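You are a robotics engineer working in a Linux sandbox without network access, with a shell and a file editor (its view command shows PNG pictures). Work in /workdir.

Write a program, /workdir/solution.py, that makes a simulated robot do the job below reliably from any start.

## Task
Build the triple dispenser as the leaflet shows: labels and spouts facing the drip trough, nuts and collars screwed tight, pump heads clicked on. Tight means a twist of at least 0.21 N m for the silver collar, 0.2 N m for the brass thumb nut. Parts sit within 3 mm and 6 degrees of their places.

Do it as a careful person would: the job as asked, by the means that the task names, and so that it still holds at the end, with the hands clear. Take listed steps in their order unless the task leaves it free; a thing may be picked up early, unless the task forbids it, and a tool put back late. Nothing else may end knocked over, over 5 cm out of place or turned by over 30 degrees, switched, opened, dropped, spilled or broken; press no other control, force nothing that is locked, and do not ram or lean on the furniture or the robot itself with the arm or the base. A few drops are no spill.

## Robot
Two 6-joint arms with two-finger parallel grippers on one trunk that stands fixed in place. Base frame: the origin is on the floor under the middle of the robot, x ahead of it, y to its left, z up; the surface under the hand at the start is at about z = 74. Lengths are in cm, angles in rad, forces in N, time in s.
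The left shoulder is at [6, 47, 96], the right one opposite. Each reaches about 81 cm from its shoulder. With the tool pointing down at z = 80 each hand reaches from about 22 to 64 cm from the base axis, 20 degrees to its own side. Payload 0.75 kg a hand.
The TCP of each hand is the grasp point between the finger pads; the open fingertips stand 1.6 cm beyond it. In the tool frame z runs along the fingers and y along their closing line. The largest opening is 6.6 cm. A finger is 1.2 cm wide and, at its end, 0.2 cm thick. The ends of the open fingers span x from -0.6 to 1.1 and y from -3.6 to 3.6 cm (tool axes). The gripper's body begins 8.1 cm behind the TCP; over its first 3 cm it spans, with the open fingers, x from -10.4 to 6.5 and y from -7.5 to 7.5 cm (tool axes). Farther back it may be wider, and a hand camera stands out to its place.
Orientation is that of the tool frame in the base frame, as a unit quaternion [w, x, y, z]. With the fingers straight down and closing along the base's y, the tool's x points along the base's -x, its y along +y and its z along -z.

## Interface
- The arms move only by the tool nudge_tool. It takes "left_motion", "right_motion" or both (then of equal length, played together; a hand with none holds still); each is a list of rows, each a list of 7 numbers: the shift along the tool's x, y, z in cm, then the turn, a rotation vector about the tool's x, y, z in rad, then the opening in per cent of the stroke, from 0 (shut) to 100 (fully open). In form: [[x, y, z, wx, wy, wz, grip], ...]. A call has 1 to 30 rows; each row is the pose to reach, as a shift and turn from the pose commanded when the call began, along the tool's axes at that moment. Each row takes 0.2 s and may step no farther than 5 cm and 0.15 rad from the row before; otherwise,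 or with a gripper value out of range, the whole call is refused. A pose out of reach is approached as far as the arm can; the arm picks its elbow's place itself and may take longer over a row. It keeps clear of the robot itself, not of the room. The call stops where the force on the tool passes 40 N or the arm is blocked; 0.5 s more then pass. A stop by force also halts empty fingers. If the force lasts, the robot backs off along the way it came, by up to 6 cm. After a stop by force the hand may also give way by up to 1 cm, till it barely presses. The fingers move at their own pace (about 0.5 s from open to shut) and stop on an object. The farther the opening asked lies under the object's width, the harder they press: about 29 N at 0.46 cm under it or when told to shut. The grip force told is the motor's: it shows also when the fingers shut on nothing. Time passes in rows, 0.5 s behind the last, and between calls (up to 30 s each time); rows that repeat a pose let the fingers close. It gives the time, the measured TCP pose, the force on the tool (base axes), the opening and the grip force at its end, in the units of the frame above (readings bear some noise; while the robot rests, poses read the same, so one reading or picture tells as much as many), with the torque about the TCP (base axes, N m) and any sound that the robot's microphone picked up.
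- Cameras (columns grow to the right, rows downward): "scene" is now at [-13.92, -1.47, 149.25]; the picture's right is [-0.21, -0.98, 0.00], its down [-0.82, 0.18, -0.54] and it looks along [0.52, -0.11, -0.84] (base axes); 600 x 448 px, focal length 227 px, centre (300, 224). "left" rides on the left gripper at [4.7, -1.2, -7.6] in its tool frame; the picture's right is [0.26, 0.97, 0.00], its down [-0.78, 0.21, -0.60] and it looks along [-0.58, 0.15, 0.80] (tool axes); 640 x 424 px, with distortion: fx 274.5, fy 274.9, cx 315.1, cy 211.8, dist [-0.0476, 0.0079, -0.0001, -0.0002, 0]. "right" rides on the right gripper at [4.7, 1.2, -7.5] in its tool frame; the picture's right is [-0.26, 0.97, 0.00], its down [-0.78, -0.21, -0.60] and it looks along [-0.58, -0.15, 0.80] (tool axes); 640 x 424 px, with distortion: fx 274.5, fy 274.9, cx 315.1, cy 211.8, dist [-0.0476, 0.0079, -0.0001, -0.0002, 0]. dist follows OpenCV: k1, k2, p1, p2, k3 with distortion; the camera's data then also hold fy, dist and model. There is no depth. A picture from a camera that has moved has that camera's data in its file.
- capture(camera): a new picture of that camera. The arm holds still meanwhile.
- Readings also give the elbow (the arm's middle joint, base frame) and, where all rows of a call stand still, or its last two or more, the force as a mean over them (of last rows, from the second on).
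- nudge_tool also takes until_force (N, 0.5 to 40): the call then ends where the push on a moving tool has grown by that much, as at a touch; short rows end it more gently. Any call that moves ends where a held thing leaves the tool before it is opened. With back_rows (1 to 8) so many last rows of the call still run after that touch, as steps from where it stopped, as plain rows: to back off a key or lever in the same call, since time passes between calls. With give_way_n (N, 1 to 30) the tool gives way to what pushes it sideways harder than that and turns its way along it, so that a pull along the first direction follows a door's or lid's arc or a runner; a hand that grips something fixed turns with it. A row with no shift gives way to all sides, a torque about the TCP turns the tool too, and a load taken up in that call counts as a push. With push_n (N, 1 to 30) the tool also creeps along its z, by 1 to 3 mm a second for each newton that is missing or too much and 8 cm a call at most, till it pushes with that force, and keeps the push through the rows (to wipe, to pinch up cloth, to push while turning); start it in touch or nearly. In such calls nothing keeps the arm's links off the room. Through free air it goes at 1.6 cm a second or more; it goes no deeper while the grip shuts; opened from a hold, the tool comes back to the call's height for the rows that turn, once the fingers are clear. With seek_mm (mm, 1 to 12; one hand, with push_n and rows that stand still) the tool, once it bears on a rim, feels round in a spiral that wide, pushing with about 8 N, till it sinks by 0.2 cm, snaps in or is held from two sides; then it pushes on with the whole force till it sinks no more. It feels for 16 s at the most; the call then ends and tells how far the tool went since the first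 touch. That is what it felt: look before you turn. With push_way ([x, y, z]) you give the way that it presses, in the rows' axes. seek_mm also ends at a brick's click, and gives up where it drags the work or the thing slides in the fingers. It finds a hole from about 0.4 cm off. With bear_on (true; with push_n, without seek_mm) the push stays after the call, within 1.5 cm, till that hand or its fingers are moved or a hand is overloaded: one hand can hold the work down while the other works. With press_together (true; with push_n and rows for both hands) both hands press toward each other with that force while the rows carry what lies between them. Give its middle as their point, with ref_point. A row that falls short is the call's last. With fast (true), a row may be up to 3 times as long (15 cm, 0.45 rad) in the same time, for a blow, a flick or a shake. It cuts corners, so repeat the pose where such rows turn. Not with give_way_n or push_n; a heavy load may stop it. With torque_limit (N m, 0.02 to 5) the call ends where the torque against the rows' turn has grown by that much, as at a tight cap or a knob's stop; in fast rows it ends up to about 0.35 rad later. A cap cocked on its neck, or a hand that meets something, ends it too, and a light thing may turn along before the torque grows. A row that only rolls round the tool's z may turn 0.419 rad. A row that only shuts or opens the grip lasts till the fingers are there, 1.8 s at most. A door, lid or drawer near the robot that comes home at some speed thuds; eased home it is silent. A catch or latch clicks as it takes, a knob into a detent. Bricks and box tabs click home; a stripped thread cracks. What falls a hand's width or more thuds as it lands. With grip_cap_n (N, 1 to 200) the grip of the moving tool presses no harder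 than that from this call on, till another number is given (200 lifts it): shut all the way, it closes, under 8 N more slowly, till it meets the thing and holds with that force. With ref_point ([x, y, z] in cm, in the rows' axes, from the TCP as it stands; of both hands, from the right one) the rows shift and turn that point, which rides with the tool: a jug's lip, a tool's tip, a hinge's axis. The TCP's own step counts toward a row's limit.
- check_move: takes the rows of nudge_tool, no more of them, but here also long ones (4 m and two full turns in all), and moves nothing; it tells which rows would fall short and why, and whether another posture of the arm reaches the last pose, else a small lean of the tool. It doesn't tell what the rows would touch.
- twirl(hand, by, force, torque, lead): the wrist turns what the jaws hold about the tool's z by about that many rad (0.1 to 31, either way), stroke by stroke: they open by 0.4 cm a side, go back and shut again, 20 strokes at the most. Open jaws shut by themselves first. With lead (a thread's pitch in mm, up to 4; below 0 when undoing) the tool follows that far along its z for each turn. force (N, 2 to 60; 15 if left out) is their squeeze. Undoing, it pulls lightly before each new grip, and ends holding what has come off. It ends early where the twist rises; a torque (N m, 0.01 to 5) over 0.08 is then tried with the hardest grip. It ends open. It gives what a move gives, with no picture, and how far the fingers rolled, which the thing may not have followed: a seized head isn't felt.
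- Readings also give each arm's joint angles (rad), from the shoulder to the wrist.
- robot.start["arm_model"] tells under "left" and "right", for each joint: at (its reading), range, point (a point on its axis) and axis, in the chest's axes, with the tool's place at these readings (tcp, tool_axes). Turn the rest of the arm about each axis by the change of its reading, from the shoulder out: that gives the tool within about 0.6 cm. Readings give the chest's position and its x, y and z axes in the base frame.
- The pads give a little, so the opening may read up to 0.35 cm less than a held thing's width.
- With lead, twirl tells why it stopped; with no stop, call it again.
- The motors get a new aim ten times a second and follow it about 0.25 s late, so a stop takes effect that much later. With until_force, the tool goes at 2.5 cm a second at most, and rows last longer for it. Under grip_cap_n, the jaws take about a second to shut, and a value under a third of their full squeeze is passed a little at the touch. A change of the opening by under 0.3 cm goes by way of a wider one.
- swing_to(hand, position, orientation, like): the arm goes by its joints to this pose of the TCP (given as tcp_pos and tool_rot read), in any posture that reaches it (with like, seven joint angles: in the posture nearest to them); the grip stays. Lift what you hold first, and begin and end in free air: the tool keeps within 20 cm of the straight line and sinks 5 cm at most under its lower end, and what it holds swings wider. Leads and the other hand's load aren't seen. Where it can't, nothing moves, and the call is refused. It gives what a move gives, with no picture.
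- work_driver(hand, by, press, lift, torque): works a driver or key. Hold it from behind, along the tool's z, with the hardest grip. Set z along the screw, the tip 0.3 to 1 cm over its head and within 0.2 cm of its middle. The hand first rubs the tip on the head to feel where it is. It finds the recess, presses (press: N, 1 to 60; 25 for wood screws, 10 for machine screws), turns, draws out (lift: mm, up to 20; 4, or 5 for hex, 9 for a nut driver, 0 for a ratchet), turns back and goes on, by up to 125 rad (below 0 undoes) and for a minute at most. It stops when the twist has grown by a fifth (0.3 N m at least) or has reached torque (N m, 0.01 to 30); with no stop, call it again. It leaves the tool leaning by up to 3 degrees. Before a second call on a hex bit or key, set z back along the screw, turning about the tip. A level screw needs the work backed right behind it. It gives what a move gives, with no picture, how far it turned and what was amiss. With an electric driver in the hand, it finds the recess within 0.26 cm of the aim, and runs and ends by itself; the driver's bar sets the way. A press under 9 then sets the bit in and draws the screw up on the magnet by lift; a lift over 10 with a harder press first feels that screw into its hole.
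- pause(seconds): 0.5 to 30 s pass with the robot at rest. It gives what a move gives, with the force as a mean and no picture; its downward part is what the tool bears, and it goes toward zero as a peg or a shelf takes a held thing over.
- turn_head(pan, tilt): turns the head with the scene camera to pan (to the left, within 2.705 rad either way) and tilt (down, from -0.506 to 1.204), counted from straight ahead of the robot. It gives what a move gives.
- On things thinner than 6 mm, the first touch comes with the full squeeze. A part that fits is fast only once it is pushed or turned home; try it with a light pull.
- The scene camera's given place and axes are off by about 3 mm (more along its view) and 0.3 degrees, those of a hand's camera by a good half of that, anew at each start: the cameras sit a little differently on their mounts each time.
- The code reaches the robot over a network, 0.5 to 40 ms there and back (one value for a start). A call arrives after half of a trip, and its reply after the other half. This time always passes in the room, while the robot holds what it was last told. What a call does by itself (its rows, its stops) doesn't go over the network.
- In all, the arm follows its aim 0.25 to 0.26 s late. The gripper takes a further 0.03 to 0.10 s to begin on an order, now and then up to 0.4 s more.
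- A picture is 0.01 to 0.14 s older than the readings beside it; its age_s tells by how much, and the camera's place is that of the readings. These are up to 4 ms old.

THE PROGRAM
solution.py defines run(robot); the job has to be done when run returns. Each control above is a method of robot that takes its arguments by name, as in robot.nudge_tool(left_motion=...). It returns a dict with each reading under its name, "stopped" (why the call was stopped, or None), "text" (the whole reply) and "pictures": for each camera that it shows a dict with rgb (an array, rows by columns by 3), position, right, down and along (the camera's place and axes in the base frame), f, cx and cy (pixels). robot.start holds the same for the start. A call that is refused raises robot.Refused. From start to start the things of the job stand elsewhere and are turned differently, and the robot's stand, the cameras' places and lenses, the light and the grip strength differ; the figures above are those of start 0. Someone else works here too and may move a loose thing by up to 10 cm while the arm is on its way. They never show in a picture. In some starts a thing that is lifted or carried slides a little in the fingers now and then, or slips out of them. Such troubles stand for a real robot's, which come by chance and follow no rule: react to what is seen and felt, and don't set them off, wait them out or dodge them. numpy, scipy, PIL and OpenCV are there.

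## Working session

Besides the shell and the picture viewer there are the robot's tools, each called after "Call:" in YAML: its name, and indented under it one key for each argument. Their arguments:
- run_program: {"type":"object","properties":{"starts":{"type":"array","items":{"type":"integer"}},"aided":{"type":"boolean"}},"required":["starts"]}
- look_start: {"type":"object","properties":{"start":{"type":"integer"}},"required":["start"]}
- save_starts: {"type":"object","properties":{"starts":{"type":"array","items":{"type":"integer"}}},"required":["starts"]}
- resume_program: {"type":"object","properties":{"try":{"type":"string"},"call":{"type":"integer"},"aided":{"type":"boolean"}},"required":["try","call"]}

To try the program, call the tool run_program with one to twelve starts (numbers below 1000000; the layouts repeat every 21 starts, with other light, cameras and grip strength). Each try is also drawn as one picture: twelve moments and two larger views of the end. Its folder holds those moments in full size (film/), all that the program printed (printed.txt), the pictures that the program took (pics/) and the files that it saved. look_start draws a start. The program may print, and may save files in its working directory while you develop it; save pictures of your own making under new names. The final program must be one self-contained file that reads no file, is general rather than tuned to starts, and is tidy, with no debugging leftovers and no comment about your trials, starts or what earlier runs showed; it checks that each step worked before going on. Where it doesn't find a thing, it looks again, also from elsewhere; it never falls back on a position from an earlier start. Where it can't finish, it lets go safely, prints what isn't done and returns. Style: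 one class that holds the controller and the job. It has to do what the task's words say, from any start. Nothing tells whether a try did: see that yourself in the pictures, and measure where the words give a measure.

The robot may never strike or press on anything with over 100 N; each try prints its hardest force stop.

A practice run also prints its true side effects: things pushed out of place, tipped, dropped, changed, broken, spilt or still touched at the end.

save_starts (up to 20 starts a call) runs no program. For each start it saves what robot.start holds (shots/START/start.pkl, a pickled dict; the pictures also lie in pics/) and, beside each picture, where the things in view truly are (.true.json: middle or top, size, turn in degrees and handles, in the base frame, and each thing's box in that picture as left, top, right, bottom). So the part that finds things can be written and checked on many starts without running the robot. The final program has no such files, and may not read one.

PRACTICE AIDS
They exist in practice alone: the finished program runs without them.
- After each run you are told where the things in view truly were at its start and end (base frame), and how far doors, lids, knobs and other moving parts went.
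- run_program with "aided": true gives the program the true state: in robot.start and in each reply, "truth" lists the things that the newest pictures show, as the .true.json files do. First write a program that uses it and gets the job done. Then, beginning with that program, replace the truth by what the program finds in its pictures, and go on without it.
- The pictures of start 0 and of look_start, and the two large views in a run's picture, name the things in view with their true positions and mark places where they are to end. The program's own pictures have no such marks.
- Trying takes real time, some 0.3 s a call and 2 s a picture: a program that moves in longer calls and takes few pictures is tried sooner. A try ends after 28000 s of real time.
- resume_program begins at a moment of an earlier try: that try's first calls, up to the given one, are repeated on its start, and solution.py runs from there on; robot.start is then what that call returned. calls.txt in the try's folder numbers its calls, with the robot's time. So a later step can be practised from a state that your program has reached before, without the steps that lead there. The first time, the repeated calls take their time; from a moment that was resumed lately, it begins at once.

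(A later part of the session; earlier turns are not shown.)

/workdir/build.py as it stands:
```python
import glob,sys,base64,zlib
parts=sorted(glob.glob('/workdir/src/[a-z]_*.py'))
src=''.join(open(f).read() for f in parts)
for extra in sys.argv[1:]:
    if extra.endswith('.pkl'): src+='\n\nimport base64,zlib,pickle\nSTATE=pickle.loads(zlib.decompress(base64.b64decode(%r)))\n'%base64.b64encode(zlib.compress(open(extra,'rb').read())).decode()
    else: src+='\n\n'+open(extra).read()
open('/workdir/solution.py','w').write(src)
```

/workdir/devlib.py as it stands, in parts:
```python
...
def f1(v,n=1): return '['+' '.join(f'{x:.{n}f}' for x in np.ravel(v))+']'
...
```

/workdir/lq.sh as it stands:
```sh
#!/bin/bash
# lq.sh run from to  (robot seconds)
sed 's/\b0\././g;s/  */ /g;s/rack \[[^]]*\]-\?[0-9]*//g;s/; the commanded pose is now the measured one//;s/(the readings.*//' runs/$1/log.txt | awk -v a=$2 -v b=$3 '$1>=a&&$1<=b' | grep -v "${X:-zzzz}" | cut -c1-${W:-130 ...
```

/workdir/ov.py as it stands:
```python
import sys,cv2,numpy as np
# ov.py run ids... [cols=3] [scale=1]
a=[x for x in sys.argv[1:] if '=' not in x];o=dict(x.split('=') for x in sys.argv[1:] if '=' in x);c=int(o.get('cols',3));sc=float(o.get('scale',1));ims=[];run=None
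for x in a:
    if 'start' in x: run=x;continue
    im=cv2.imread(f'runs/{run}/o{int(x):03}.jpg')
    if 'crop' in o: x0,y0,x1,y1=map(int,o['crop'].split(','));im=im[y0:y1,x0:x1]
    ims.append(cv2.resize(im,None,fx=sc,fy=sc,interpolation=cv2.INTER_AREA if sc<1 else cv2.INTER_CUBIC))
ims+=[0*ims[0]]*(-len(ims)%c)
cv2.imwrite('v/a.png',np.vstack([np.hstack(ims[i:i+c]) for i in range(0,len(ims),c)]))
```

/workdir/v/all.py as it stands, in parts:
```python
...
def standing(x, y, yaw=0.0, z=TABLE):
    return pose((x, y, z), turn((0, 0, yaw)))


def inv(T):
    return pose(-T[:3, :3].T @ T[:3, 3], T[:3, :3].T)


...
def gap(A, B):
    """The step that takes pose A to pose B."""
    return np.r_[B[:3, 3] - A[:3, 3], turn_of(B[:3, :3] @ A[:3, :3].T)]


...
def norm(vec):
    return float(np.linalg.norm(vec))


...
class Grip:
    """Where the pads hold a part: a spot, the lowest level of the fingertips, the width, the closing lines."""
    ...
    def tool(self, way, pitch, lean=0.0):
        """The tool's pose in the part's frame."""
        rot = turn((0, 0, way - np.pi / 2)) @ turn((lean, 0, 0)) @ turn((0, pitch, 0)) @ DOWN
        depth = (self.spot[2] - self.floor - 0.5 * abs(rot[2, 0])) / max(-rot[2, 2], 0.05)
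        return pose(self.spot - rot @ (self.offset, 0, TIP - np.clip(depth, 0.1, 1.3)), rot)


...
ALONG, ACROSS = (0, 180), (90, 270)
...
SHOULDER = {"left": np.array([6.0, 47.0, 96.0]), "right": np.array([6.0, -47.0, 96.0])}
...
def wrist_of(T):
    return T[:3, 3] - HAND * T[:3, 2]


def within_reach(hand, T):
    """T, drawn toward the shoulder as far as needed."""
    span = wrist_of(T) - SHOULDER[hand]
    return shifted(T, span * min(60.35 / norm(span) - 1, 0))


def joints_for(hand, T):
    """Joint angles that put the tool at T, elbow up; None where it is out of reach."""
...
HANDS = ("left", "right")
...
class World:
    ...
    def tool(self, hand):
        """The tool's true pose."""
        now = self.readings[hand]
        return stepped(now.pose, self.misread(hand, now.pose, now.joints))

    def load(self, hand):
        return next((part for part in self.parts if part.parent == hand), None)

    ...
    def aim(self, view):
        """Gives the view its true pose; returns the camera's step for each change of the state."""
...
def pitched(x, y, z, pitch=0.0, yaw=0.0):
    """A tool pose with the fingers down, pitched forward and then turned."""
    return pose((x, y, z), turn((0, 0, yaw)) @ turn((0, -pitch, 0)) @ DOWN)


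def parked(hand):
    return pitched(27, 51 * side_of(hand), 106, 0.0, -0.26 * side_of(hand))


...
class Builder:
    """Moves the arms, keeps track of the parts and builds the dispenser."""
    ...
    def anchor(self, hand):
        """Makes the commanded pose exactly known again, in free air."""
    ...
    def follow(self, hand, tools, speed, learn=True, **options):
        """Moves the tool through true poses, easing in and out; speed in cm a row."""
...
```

```bash
cd /workdir; python3 ov.py 015_start12 15 16 17 18 cols=2; grep -A14 "grasp grid" runs/01[1-5]*/log.txt | grep "width\| in \[\|grasp grid" | sed 's/\b0\././g;s/  */ /g' | cut -c1-120 | head -50
```

```text
runs/011_start11/log.txt: 318 c189 grasp grid right 0 [37.4 -38.3 74.0]
runs/011_start11/log.txt- 334 c197 width 1.16
runs/011_start11/log.txt- 341 c201 look#42 r grid True [.2 -.0 -.1]-0 rack [.2 .0 .0]0 in [.14 -.02 .67] 
runs/011_start11/log.txt- 350 c205 look#43 r grid True [.2 -.0 -.0]-0 rack [.1 .0 .0]0 in [.16 -.02 .69] 
runs/011_start11/log.txt- 354 c210 look#44 r grid True [.2 .0 .0]0 rack [.1 .0 .0]0 in [.16 -.01 .65] 
runs/011_start4/log.txt: 254 c146 grasp grid right 0 [39.9 -42.8 74.0]
runs/011_start4/log.txt- 271 c155 width 1.13
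runs/011_start4/log.txt: 284 c161 grasp grid right 0 [44.0 -44.5 74.0]
runs/011_start4/log.txt- 295 c169 width 1.12
runs/011_start4/log.txt- 302 c172 look#39 r grid True [.2 -.1 .2]0 rack [.3 -.2 .0]-0 in [.31 .01 .69] 
runs/011_start4/log.txt- 306 c176 look#40 r grid True [.2 -.1 .1]-0 rack [.3 -.2 .0]-0 in [.27 .02 .76] 
runs/015_start12/log.txt: 42 c32 grasp grid right 0 1 .0 [29.0 -30.5 74.0]
runs/015_start12/log.txt- 84 c43 width 1.09 33.4
runs/015_start12/log.txt- 86 c44 in [.04 .00 .70]
runs/015_start12/log.txt- 114 c63 width 3.47 33.3
runs/015_start18/log.txt: 42 c32 grasp grid right 0 1 .0 [34.7 -29.4 74.0]
runs/015_start18/log.txt- 85 c44 width 1.2 23.8
runs/015_start18/log.txt- 86 c45 in [.14 .00 .76]
runs/015_start18/log.txt- 109 c58 width 3.5 23.9
runs/015_start18/log.txt- 110 c59 in [.16 -.00 .80]
runs/015_start2/log.txt: 43 c32 grasp grid right 0 1 .0 [31.9 -28.6 74.0]
runs/015_start2/log.txt- 82 c40 width 1.17 33.1
runs/015_start2/log.txt- 84 c41 in [.11 -.00 .87]
runs/015_start2/log.txt- 108 c57 width 3.49 32.6
runs/015_start2/log.txt- 110 c58 in [.23 -.00 .39]
runs/015_start6/log.txt: 43 c32 grasp grid right 0 1 .0 [37.8 -27.5 74.0]
runs/015_start6/log.txt- 80 c42 width 1.16 33.2
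runs/015_start6/log.txt- 81 c43 in [.17 -.00 .72]
runs/015_start6/log.txt- 102 c55 width 3.47 33.0
runs/015_start6/log.txt- 104 c56 in [.14 -.00 .85][ WARN:0@0.035] global loadsave.cpp:275 findDecoder imread_('runs/015_start12/o017.jpg'): can't open/read file: check file path/integrity
Traceback (most recent call last):
  File "/workdir/ov.py", line 8, in <module>
    ims.append(cv2.resize(im,None,fx=sc,fy=sc,interpolation=cv2.INTER_AREA if sc<1 else cv2.INTER_CUBIC))
               ~~~~~~~~~~^^^^^^^^^^^^^^^^^^^^^^^^^^^^^^^^^^^^^^^^^^^^^^^^^^^^^^^^^^^^^^^^^^^^^^^^^^^^^^^
cv2.error: OpenCV(4.12.0) /io/opencv/modules/imgproc/src/resize.cpp:4208: error: (-215:Assertion failed) !ssize.empty() in function 'resize'
```

View /workdir/v/a.png

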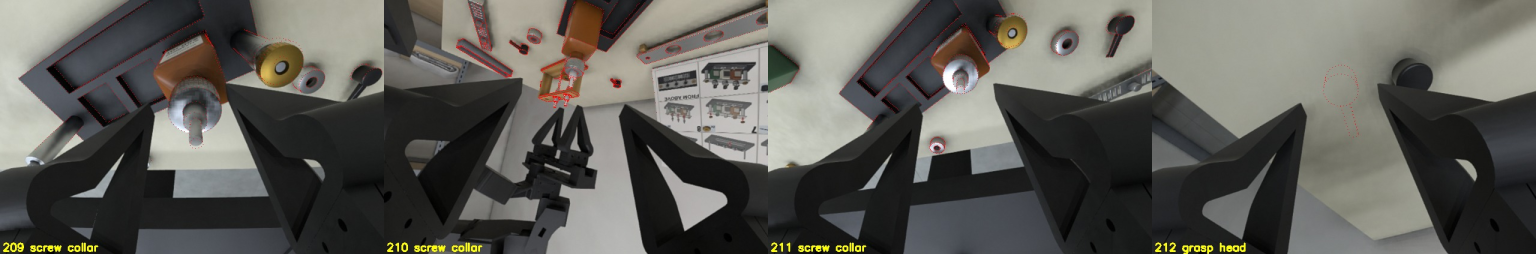

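```bash
cd /workdir; python3 ov.py 015_start12 15 16 cols=2; ls runs/015_start12/pics | head -30 | tr '\n' ' '; ./lq.sh 015_start12 40 102
```

```text
 42 c32 == stock
 42 c32 grasp grid right 0 1 .0 [29.0 -30.5 74.0]
 72 c34 #14 r grid [-.04 -.00 -.00]-0 
 76 c35 ! unt=14.0 /7 stopped in row 7 (right hand): the force on the tool changed by as much as was asked; the commanded pose now
 76 c37 #15 r grid [.13 .07 -.01]-0 
 84 c43 width 1.09 33.4
 86 c44 in [.04 .00 .70]
 88 c47 #16 r grid [-.48 -.35 1.50]-3 
 90 c48 ! unt=14.0 /11 stopped in row 1 (right hand): the held thing left the tool F [-1 -0 -1] M0.04
 90 c48 TROUBLE the grid slipped from the fingers
 92 c50 == seek grid
 101 c55 found [27.9 -35.3 74.0] [-.11 .09 -.00]-1
 101 c55 grasp trough right 0 0 .0 [36.2 -15.5 74.0]ls: cannot access 'runs/015_start12/pics': No such file or directory
```

View /workdir/v/a.png

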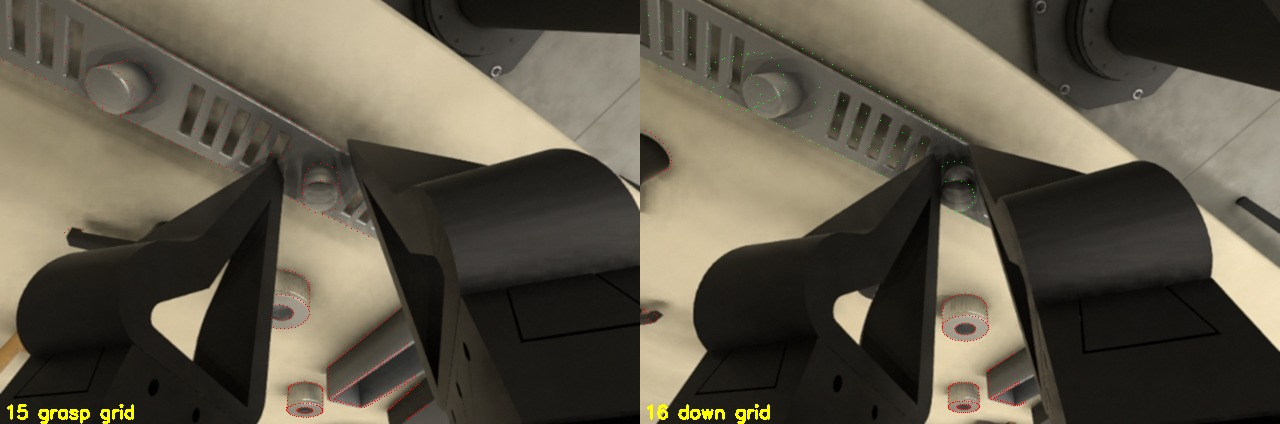

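```bash
cd /workdir; grep -n "swing_to" -A1 runs/015_start12/calls.txt | cut -c1-110 | head -12; cat > exp/p5.py <<'EOF'
import pickle,time
def run(robot):
    b=Builder(robot);out=[]
    for h in HANDS:
        b.anchor(h);b.follow(h,[parked(h)],3.6)
    b.follow('right',[pitched(36,-25,100)],3.6);b.anchor('right')
    back=inv(b.aim['right']);t=time.time()
    for y in (-62,-54,-46,-38,-30,-24,-18,-12,-6,0,8):
        for z in (76,82,90):
            for yaw in (0,90,180,-90) if z<90 else (0,180):
                xs=np.arange(36,14,-1.0)
                Ts=[pitched(x,y,z,0,np.radians(yaw+.01)) for x in xs]
                rows=[[*map(float,gap(np.eye(4),back@T)),60.] for T in Ts]
                try: r=robot.check_move(right_motion=rows);txt=r['text']
                except robot.Refused as e: txt='REF '+str(e)
                out.append((y,z,yaw,txt))
    pickle.dump(out,open('probe.pkl','wb'));print(time.time()-t,list(r.keys())[:8]);print(out[60][3][:900])
EOF
python3 build.py exp/p5.py
```

```text
1:1 0.8 s swing_to
2-2 4.3 s nudge_tool
--
4:4 5.2 s swing_to
5-5 7.5 s nudge_tool
--
45:45 86.9 s swing_to
46-46 88.2 s nudge_tool
--
51:51 93.7 s swing_to
52-52 95.9 s nudge_tool
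--
```

Call:
run_program:
  starts: [0]
  aided: true

```text
start 0: the program ran to its end; ended at 13 s after 116 calls; force stops 0; side effects: none; picture: runs/016_start0/film.png
truly, at the start (base frame, cm): dispenser rack middle [43.5, -12.2, 80.2], turned -90.0 degrees; shampoo bottle middle [41.1, 8.0, 80.3], turned -99.0 degrees; white pump middle [55.4, -35.7, 81.5], turned 86.0 degrees; conditioner bottle middle [67.8, 19.1, 80.3], turned -175.0 degrees; white pump middle [55.0, -41.2, 81.5], turned 86.0 degrees; body wash bottle middle [43.3, 37.8, 80.3], turned -125.0 degrees; white pump middle [54.5, -46.6, 81.5], turned 86.0 degrees; spacer sleeve middle [34.4, 33.1, 78.3], turned 102.0 degrees; spacer sleeve middle [47.5, 24.7, 78.3], turned 85.0 degrees; lock bar middle [63.0, -7.0, 75.6], turned -89.0 degrees; drip trough middle [30.8, -12.3, 75.3], turned -87.0 degrees; drip grid middle [31.3, -33.9, 75.7], turned -106.0 degrees; silver collar middle [57.1, -27.0, 74.9], turned -100.0 degrees; black pump head middle [64.5, -32.5, 75.0], turned 179.0 degrees; silver collar middle [42.0, -52.9, 74.9], turned -157.0 degrees; black pump head middle [32.5, -52.5, 75.0], turned -21.0 degrees
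truly, at the end (base frame, cm): dispenser rack middle [43.5, -12.2, 80.2], turned -90.0 degrees; shampoo bottle middle [41.1, 8.0, 80.3], turned -99.0 degrees; white pump middle [55.4, -35.7, 81.5], turned 86.0 degrees; conditioner bottle middle [67.8, 19.1, 80.3], turned -175.0 degrees; white pump middle [55.0, -41.2, 81.5], turned 86.0 degrees; body wash bottle middle [43.3, 37.8, 80.3], turned -125.0 degrees; white pump middle [54.5, -46.6, 81.5], turned 86.0 degrees; spacer sleeve middle [34.4, 33.1, 78.3], turned 102.0 degrees; spacer sleeve middle [47.5, 24.7, 78.3], turned 85.0 degrees; lock bar middle [63.0, -7.0, 75.6], turned -89.0 degrees; drip trough middle [30.8, -12.3, 75.3], turned -87.0 degrees; drip grid middle [31.3, -33.9, 75.7], turned -106.0 degrees; silver collar middle [57.1, -27.0, 74.9], turned -100.0 degrees; black pump head middle [64.5, -32.5, 75.0], turned 179.0 degrees; silver collar middle [42.0, -52.9, 74.9], turned -157.0 degrees; black pump head middle [32.5, -52.5, 75.0], turned -21.0 degrees
48.52822542190552 ['stopped', 'text', 'right hand would fall short', 'truth', 'pictures']
right hand would fall short: row 14, 15, 16, 17, 18, 19, 20, 21, 22 (row 14: the arm would meet the robot's body; short by 0.7 cm and 0.0 rad; no clear posture reaches the last pose from here)
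```

```bash
cd /workdir; cat > t40.py <<'EOF'
import pickle,re
from devlib import *
out=pickle.load(open('runs/016_start0/probe.pkl','rb'))
res=[]
for y,z,yaw,t in out:
    m=re.search(r'row (\d+): ([^;]*); short by ([\d.]+) cm and ([\d.]+)',t)
    if m:
        x=37-int(m[1]);why='B' if 'body' in m[2] else m[2][:25]
        res.append((y,z,yaw,x+float(m[3]),why))
    else: res.append((y,z,yaw,0,t[:20]))
for y in sorted({r[0] for r in res}):
    print(y,' | '.join(f'{r[1]}/{r[2]}:{r[3]:.1f}{r[4] if r[4]!="B" else ""}' for r in res if r[0]==y))
pickle.dump(res,open('probe_res.pkl','wb'))
EOF
python3 t40.py
```

```text
-62 76/0:23.2 | 76/90:25.2 | 76/180:41.7joint 6 at its end (1 is  | 76/-90:24.7 | 82/0:19.3 | 82/90:15.5 | 82/180:41.4joint 6 at its end (1 is  | 82/-90:0.0every row is in reac | 90/0:0.0every row is in reac | 90/180:41.1joint 6 at its end (1 is 
-54 76/0:23.6 | 76/90:25.3 | 76/180:38.6joint 6 at its end (1 is  | 76/-90:25.4 | 82/0:21.1 | 82/90:23.1 | 82/180:38.6joint 6 at its end (1 is  | 82/-90:23.0 | 90/0:17.6 | 90/180:38.4joint 6 at its end (1 is 
-46 76/0:23.7 | 76/90:25.3 | 76/180:28.1 | 76/-90:25.4 | 82/0:21.7 | 82/90:23.4 | 82/180:36.3joint 6 at its end (1 is  | 82/-90:23.5 | 90/0:17.7 | 90/180:36.3joint 6 at its end (1 is 
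-38 76/0:23.7 | 76/90:25.3 | 76/180:26.3 | 76/-90:25.4 | 82/0:19.6 | 82/90:22.6 | 82/180:19.5 | 82/-90:22.6 | 90/0:16.7 | 90/180:16.1
-30 76/0:23.7 | 76/90:25.3 | 76/180:20.5 | 76/-90:25.4 | 82/0:19.3 | 82/90:22.6 | 82/180:19.1 | 82/-90:22.6 | 90/0:0.0every row is in reac | 90/180:0.0every row is in reac
-24 76/0:23.7 | 76/90:25.3 | 76/180:20.5 | 76/-90:25.4 | 82/0:19.3 | 82/90:22.6 | 82/180:19.1 | 82/-90:22.6 | 90/0:0.0every row is in reac | 90/180:0.0every row is in reac
-18 76/0:23.7 | 76/90:25.3 | 76/180:20.5 | 76/-90:25.4 | 82/0:19.3 | 82/90:22.6 | 82/180:19.1 | 82/-90:22.6 | 90/0:0.0every row is in reac | 90/180:0.0every row is in reac
-12 76/0:23.7 | 76/90:25.3 | 76/180:20.5 | 76/-90:25.4 | 82/0:19.3 | 82/90:22.6 | 82/180:19.1 | 82/-90:22.6 | 90/0:0.0every row is in reac | 90/180:0.0every row is in reac
-6 76/0:23.7 | 76/90:25.3 | 76/180:20.5 | 76/-90:25.4 | 82/0:19.3 | 82/90:22.6 | 82/180:19.1 | 82/-90:22.6 | 90/0:0.0every row is in reac | 90/180:0.0every row is in reac
0 76/0:23.6 | 76/90:25.3 | 76/180:20.5 | 76/-90:25.4 | 82/0:19.4 | 82/90:22.6 | 82/180:19.1 | 82/-90:22.6 | 90/0:0.0every row is in reac | 90/180:0.0every row is in reac
8 76/0:39.6joint 2 at its end (1 is  | 76/90:39.5joint 2 at its end (1 is  | 76/180:39.4joint 2 at its end (1 is  | 76/-90:39.5joint 2 at its end (1 is  | 82/0:39.2joint 2 at its end (1 is  | 82/90:39.2joint 2 at its end (1 is  | 82/180:39.2joint 2 at its end (1 is  | 82/-90:39.2joint 2 at its end (1 is  | 90/0:40.7the arm is stretched | 90/180:40.8the arm is stretched
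```

View /workdir/start0/pics/000_scene.png

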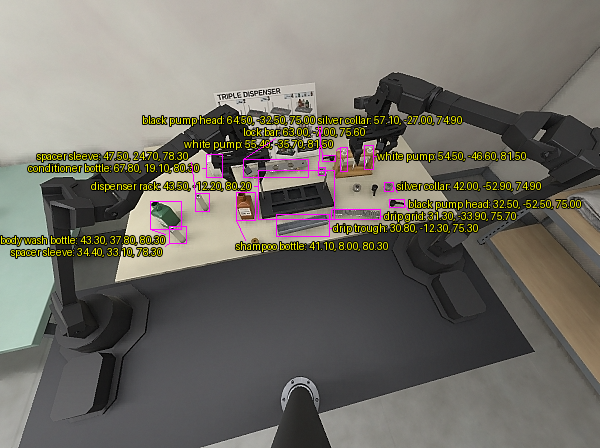

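```bash
cd /workdir; cat runs/01[1-5]*/log.txt | grep "stopped in\|! nudge" | sed 's/^.*! //;s/[0-9.]\+/N/g;s/ F \[.*//;s/(\(left\|right\) hand)//' | sort | uniq -c | sort -rn | cut -c1-260 | head; cat t35.py | head -30; X='#.* l \|width' ./lq.sh 015_start10 660 900 | cut -c1-110 | head -60
```

```text
     10 unt=N /N stopped in row N : the force on the tool changed by as much as was asked; the commanded pose now lies on the row's line, as far along as the tool got
     10 nudge_tool stopped in row N : the force on the tool passed its limit at N N (the readings are from after the stop); the commanded pose is now the measured one
      5 tor=N /N stopped in row N : the torque grew by the amount asked; the commanded pose is now the measured one
      4 tor=N /N stopped in row N : the held thing left the tool; the commanded pose is now the measured one
      2 nudge_tool stopped in row N : the arm was blocked; the commanded pose is now the measured one
      1 unt=N /N stopped in row N : the held thing left the tool; the commanded pose is now the measured one
      1 nudge_tool stopped in row N : the held thing left the tool; the commanded pose is now the measured one
      1 nudge_tool None heard: thud
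      1 nudge_tool None heard: snap
      1  N cN TROUBLE the right arm was stopped in row N : the held thing left the tool; the commanded pose is now the measured one
from devlib import *
for run in sorted(glob.glob('runs/01[2-5]_*/plays.pkl')):
    P=pickle.load(open(run,'rb'));out=[];off={h:0 for h in HANDS}
    for p in P:
        if 'aims' not in p or p['stop']: continue
        h=p['h'];q=p['q'];st,fr=lag_of(q);r=p['aims'][-1]-q-st;big=np.abs(r[[0,1,2,4]]).max()>.034
        if big and not off[h] and abs(p['f'][2])<4:
            T=tool_at(h,q);print(run[5:17],p['n'],h[0],p['step'],p['fn'][-3],'r',f1(1000*r,0),'q',f1(q,2),'tcp',f1(T[:3,3],0),'housing',f1(apply(T,(-11,0,-12)),0),'cam',f1(apply(T,(6.5,0,-9)),0))
        off[h]=big
 661 c371 #83 r None None  h .75
 678 c380 ! tor=.3 /29 F [-2 -5 -0] M0.06
 678 c380 rolled 1.99
 682 c385 #85 r None None  h .74
 692 c391 ! tor=.1 /14 stopped in row 6 (right hand): the held thing left the tool F [1 0 0] M0.00
 692 c391 rolled 1.76
 696 c396 #87 r None None  h .60
 713 c405 ! tor=.3 /29 F [-4 -7 0] M0.02
 713 c405 rolled 1.99
 717 c410 #89 r None None  h .59
 730 c419 ! tor=.1 /14 r6 the held thing lef F [0 1 0] M0.00
 730 c419 rolled 1.78
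 733 c424 #91 r None None  h .49
 748 c430 ! tor=.3 /29 F [-3 -4 0] M0.03
 748 c430 rolled 2.00
 752 c435 #93 r None None  h .50
 767 c443 ! tor=.1 /14 F [0 -1 -0] M0.06
 767 c443 rolled 5.52
 772 c448 #95 r None None  h .48
 782 c454 ! tor=.1 /14 r5 the held thing lef F [-1 -0 -0] M0.00
 782 c454 rolled 1.50
 786 c459 #97 r None None  h .39
 804 c468 ! tor=.3 /29 F [-2 -4 -1] M0.04
 804 c468 rolled 1.99
 807 c473 #99 r None None  h .36
 819 c480 TROUBLE the nut was not caught on its thread
 822 c482 == fit nut
 822 c482 == screw nut
 824 c485 #100 r None None  h .36
 827 c488 #102 r None None  h .35
 836 c494 ! tor=.1 /14 r5 the held thing lef F [-1 -1 -0] M-.01
 836 c494 rolled 1.38
 840 c499 #104 r None None  h .32
 855 c506 ! tor=.3 /29 F [-4 -6 -0] M0.03
 855 c506 rolled 2.00
 859 c511 #106 r None None  h .32
 872 c519 ! unt=30 /1 r1 the held thing lef F [1 -1 2] M-.03
 876 c520 ! tor=.1 /14 F [-1 1 0] M0.04
 876 c520 rolled 5.51
 881 c525 #108 r None None  h .28
 894 c534 ! tor=.1 /14 r7 the held thing lef F [-1 0 1] M0.02
 894 c534 rolled 1.78
 898 c539 #110 r None None  h .25
```

```bash
cd /workdir; cat dry.py; ls shots | tr '\n' ' '; cat > t41.py <<'EOF'
from devlib import *
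import os
for s in range(20):
    f=glob.glob(f'shots/{s}/pics/*scene.true.json')
    if not f: continue
    J=json.load(open(f[0]));J=J if isinstance(J,list) else J.get('things',J)
    b=[t for t in J if t['name']=='lock bar']
    if not b: print(s,'no bar');continue
    b=b[0];T=standing(*b['centre'][:2],np.radians(b['yaw']),75.4);out=[]
    for off,lean in ((0,0),(0,10),(0,20),(3.5,0),(3.5,10),(3.5,20),(7,0),(7,10),(12,0)):
        best=(99,)
        for h in HANDS:
            for x in (-off,off):
                g=Grip((x,0,.3),-.5,4.3,ACROSS,1.6,offset=.3)
                for way in g.ways:
                    for l in (-lean,lean):
                        for p in range(-63,64,7):
                            X=T@g.tool(way,np.radians(p),np.radians(l));sp=norm(wrist_of(X)-SHOULDER[h]);q=joints_for(h,within_reach(h,X))
                            if sp<best[0]: best=(sp,h[0],p,q[1])
        out.append(f'{best[0]:.1f}{best[1]}{abs(best[2])}')
    print(s,f1(T[:2,3],0),int(b['yaw']),*out)
EOF
python3 t41.py
```

```text
import os;os.environ['OMP_NUM_THREADS']=os.environ['OPENBLAS_NUM_THREADS']='1'
from t8 import *
import time,traceback
class Dry(Builder):
    """kinematic dry run of the planner"""
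    def __init__(s,n):
        s.world=W=World();s.aim={};s.grip={h:100. for h in HANDS};s.learned={h:np.zeros((2,6)) for h in HANDS};s.out=[];s.rows=s.looks=0;s.adrift=set();s.lost=[];s.watching=None
        for h in HANDS: s.jump(h,parked(h))
        tr={}
        for f in glob.glob(f'shots/{n}/pics/*.true.json'):
            d=json.load(open(f));d=d if isinstance(d,list) else d.get('things',d)
            for t in d: tr[(t['name'],tuple(np.round(t['centre'],0)))]=t
        ws=sorted(f for k in range(n,400,21) for f in glob.glob(f'runs/*_start{k}/world.pkl'))
        seen=pickle.load(open(ws[-1],'rb')) if ws else []
        its=items_of(list(tr.values()));W.table=np.array([[22,-62],[22,62],[100,62],[100,-62.]])
        for k,T,_ in seen:
            if k=='table': W.table=T
            elif k=='leaflet' or k in('nut','collar','head','sleeve') and not any(norm(gap(T,X)[:2])<2 for _,X in its) and sum(a==k for a,_ in its)<STOCK[k!='nut'][k]: its.append((k,T))
        P=[T for k,T in its if k=='pump'];mid=np.mean([T[:3,3] for T in P],0);st=W.add(KINDS['stand'],standing(*mid[:2],yaw_of(P[0])))
        for k,T in its:
            if k not in('pump','leaflet'): T[2,3]=TABLE+1.4*(k=='bar')
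            p=W.add(KINDS[k],T,st if k=='pump' else None);p.faces[0]=3
            if k=='bar': W.add(KINDS['rest'],shifted(T,-1.4*UP))
        s.rack=W.named('rack')[0]
    def jump(s,h,T,w=None):
        r=Reading.__new__(Reading);r.pose=T;r.force=np.zeros(3);r.joints=joints_for(h,T);r.width=s.grip[h]*OPEN/100 or (s.want if w is None else w);s.world.note(h,r);s.aim[h]=T
    def drive(s,h,targets,learn=True,**o): s.jump(h,tool_at(h,targets[-1]));s.rows+=len(targets)+3;return dict(stopped=None)
    def play(s,h,aims,**o): s.jump(h,s.world.readings[h].pose);s.rows+=6
    def look(s,h,part=None): s.rows+=1;s.looks+=1;return True
    def anchor(s,h): pass
    def roll(s,h,to,pace=.41,**o):
        q=s.joints(h).copy();s.rows+=abs(to-q[5])/pace+3;q[5]=to
        if pace>.1: s.jump(h,tool_at(h,q))
        return dict(stopped=bool(o) and s.height(*s.sc)<.01)
    def lower(s,part,T,height,*a): return super().lower(part,T,max(height,s.floor),*a) or height<s.floor
    def click(s,*a): pass
    def insert(s,part,seat): s.floor=seat.thread;super().insert(part,seat)
    def screw(s,part,seat): s.sc=part,seat;s.want=part.kind.grips[0].width;super().screw(part,seat)
    def watch(s,h,*a):
        super().watch(h,*a)
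        if not s.watching: s.out.append('NOWIT')
    def park(s,h): s.out.append('P');super().park(h)
    def grasp(s,part,hold,source,*a):
        s.floor=0;s.want=hold.grip.width;s.out.append(f'{part.name[:4]}:{hold.hand[0]}{hold.pitch}'+'^'*(not np.allclose(hold.tool,hold.lifted)));super().grasp(part,hold,source,*a)
    def set_down(s,part,poses): super().set_down(part,poses);s.out[-1]+='>'+str(s.world.place(part)[:2,3].round().astype(int).tolist()).replace(' ','')
    def recover(s,t): raise t
if __name__=='__main__':
    for n in map(int,sys.argv[1:]):
        b=Dry(n);t=time.process_time()
        try: b.assemble()
        except Trouble as e: b.out.append('!!! '+str(e))
        print(n,*b.out,f'| {b.rows*.2:.0f}s looks {b.looks} cpu {time.process_time()-t:.0f}',flush=True)
0 1 10 11 12 13 14 15 16 17 18 19 2 3 4 5 6 7 8 9 0 [63 -7] -89 62.2r63 60.4r49 58.3r42 61.1r56 59.1r49 56.9r42 60.2r56 58.0r49 59.1r56
1 [66 7] -88 64.5l63 62.8l56 60.9l49 63.3l63 61.4l49 59.4l42 62.2l56 60.2l49 60.9l56
2 [58 7] -83 55.6l63 54.1l56 52.6l49 53.9l63 52.4l56 50.7l49 52.5l63 50.8l56 50.7l56
3 [61 -13] -90 58.4r56 56.4r49 54.2r42 57.5r56 55.3r49 52.9r42 56.7r56 54.4r42 56.0r49
4 [59 9] -100 60.5l56 58.2l42 55.6l35 60.0l49 57.4l42 54.7l35 58.8r63 56.8l35 55.6r63
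5 [68 -15] -91 64.2r56 62.1r49 59.7r42 63.5r56 61.2r42 58.6r35 62.9r49 60.4r42 62.3r42
6 [61 -5] -89 61.3r63 59.6r56 57.7r49 60.1r63 58.3r49 56.2r42 59.0r56 57.0r49 57.8r56
7 [61 9] -85 57.7l63 56.1l56 54.3l49 56.3l63 54.6l56 52.7l49 55.1l56 53.2l49 53.7l56
8 [60 -3] -83 61.6l63 60.5l63 58.7r42 59.6l63 58.3l63 57.0l56 57.6l63 56.3l56 55.1l63
9 [64 7] -90 63.2l63 61.4l49 59.4l42 62.1l63 60.1l49 58.0l42 61.1l56 59.0l49 60.0l56
10 [64 -2] -85 64.9l63 63.6l63 61.9r42 63.1l63 61.7l56 60.2l49 61.4l63 59.9l56 59.2l63
11 [61 8] -97 61.3l56 59.2l49 56.8l42 60.6l56 58.3l42 55.7l35 60.0l49 57.5l42 57.8r63
12 [59 4] -85 57.4l63 56.0l56 54.5l49 55.8l63 54.2l56 52.5l49 54.3l63 52.6l56 52.5l56
13 [62 -3] -78 62.5l63 61.4l63 60.4l56 60.2l63 59.0l63 57.9l56 58.0l63 56.8l63 55.1l63
14 [59 -2] -87 61.4r63 59.7r56 57.8r49 59.9l63 58.3r49 56.3r42 58.2l63 56.7l56 56.2l63
15 [62 4] -94 63.3l63 61.5l49 59.5l42 62.2l56 60.2l49 58.1l42 60.5r63 59.1r56 58.3r63
16 [60 -8] -90 58.3r63 56.5r49 54.6r49 57.2r56 55.2r49 53.1r42 56.1r56 54.1r49 55.0r56
17 [60 -7] -92 58.3r63 56.7r56 54.9r49 57.0r63 55.2r49 53.3r49 55.9r56 53.9r49 54.5r56
18 [65 4] -89 64.2l63 62.6l56 60.7l49 62.9l63 61.1l56 59.2l49 61.7l63 59.8l49 60.3l56
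19 [55 -9] -86 55.4r56 53.4r49 51.3r42 54.4r56 52.3r49 50.0r42 53.6r56 51.3r42 52.8r49
```

```bash
cd /workdir; for r in 015_start2 015_start6 015_start18; do echo == $r; awk '/== screw/{f=1} /== fit/{f=0} f' runs/$r/log.txt | grep "screw\|! tor\|rolled" | sed 's/\b0\././g;s/  */ /g;s/; the comm.*one//;s/stopped in row \([0-9]*\) (\w* hand): /r\1 /;s/^ *[0-9]* c[0-9]* //;s/the torque grew by the amount asked/TQ/;s/the torque grew by/TQ/;s/the held thing lef[a-z ]*/LEFT /;s/! tor=//;s/rolled/→/' | tr '\n' ' ' | sed 's/== /\n/g' | cut -c1-1300; echo; done
```

```text
== 015_start2

screw collar .1 /14 F [0 0 4] M0.06 → 5.50 .1 /14 F [-2 -2 1] M0.03 → 5.49 .1 /14 r6 TQ F [1 1 0] M-.13 → 2.06 .3 /29 r6 LEFT F [2 1 1] M0.03 → .31 .3 /29 r3 LEFT F [2 2 2] M-.02 → .14 

== 015_start6

screw nut .1 /14 F [-2 -1 -1] M0.05 → 5.48 .1 /14 F [2 2 0] M0.01 → 5.50 .1 /14 F [1 0 0] M0.00 → 5.49 .1 /14 F [-2 -1 1] M-.01 → 5.48 .1 /14 r5 TQ F [1 0 2] M-.05 → 1.49 .3 /29 r13 LEFT F [-0 0 1] M0.05 → .74 .3 /29 F [-2 -2 -1] M0.09 → 1.99 
screw nut .1 /14 F [-0 -1 2] M0.03 → 5.49 .1 /14 F [2 1 -0] M-.02 → 5.50 .1 /14 r9 TQ F [-1 1 0] M-.06 → 3.21 .3 /29 r10 TQ F [2 2 1] M-.17 → .53 .3 /29 r14 LEFT F [0 -1 -0] M0.01 → .85 
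screw collar .1 /14 F [-1 0 3] M-.04 → 5.50 .1 /14 F [0 -2 2] M0.01 → 5.49 .1 /14 r7 TQ F [-1 -0 -1] M-.15 → 2.06 .3 /29 r13 LEFT F [-0 -2 -1] M-.02 → .74 .3 /29 r4 TQ F [-1 -0 -1] M0.05 → .14 

== 015_start18

screw nut .1 /14 F [1 1 0] M0.03 → 5.49 .1 /14 F [2 2 -0] M0.04 → 5.49 .1 /14 F [-0 0 -0] M0.02 → 5.50 .1 /14 F [3 2 -5] M0.00 → 5.49 .1 /14 F [-1 -1 1] M0.02 → 5.48 .1 /14 F [-2 -2 1] M0.00 → 5.50 .1 /14 F [0 -0 2] M0.11 → 5.49 .1 /14 r8 LEFT F [-1 -0 -0] M-.02 → 2.62 .3 /29 F [-1 -0 -1] M0.02 → 1.99 .1 /14 r8 LEFT F [-0 1 0] M0.01 → 2.36 .3 /29 r11 LEFT F [0 -0 -0] M-.02 → .59 .3 /29 r19 LEFT F [-1 -0 -1] M0.00 → 1.20 
screw collar .1 /14 F [-0 -0 2] M0.07 → 5.49 .1 /14 F [0 -1 1] M0.03 → 5.48 .1 /14 r7 TQ F [-1 0 -0] M-.01 → 2.02 
screw collar .1 /14 r6 LEFT F [-1 -1 -1] M0.01 → 1.67 .3 /29 r7 TQ F [2 3 -0] M-.01 → .34 .3 /29 r10 TQ F [3 2 1] M0.08 → .51 
```

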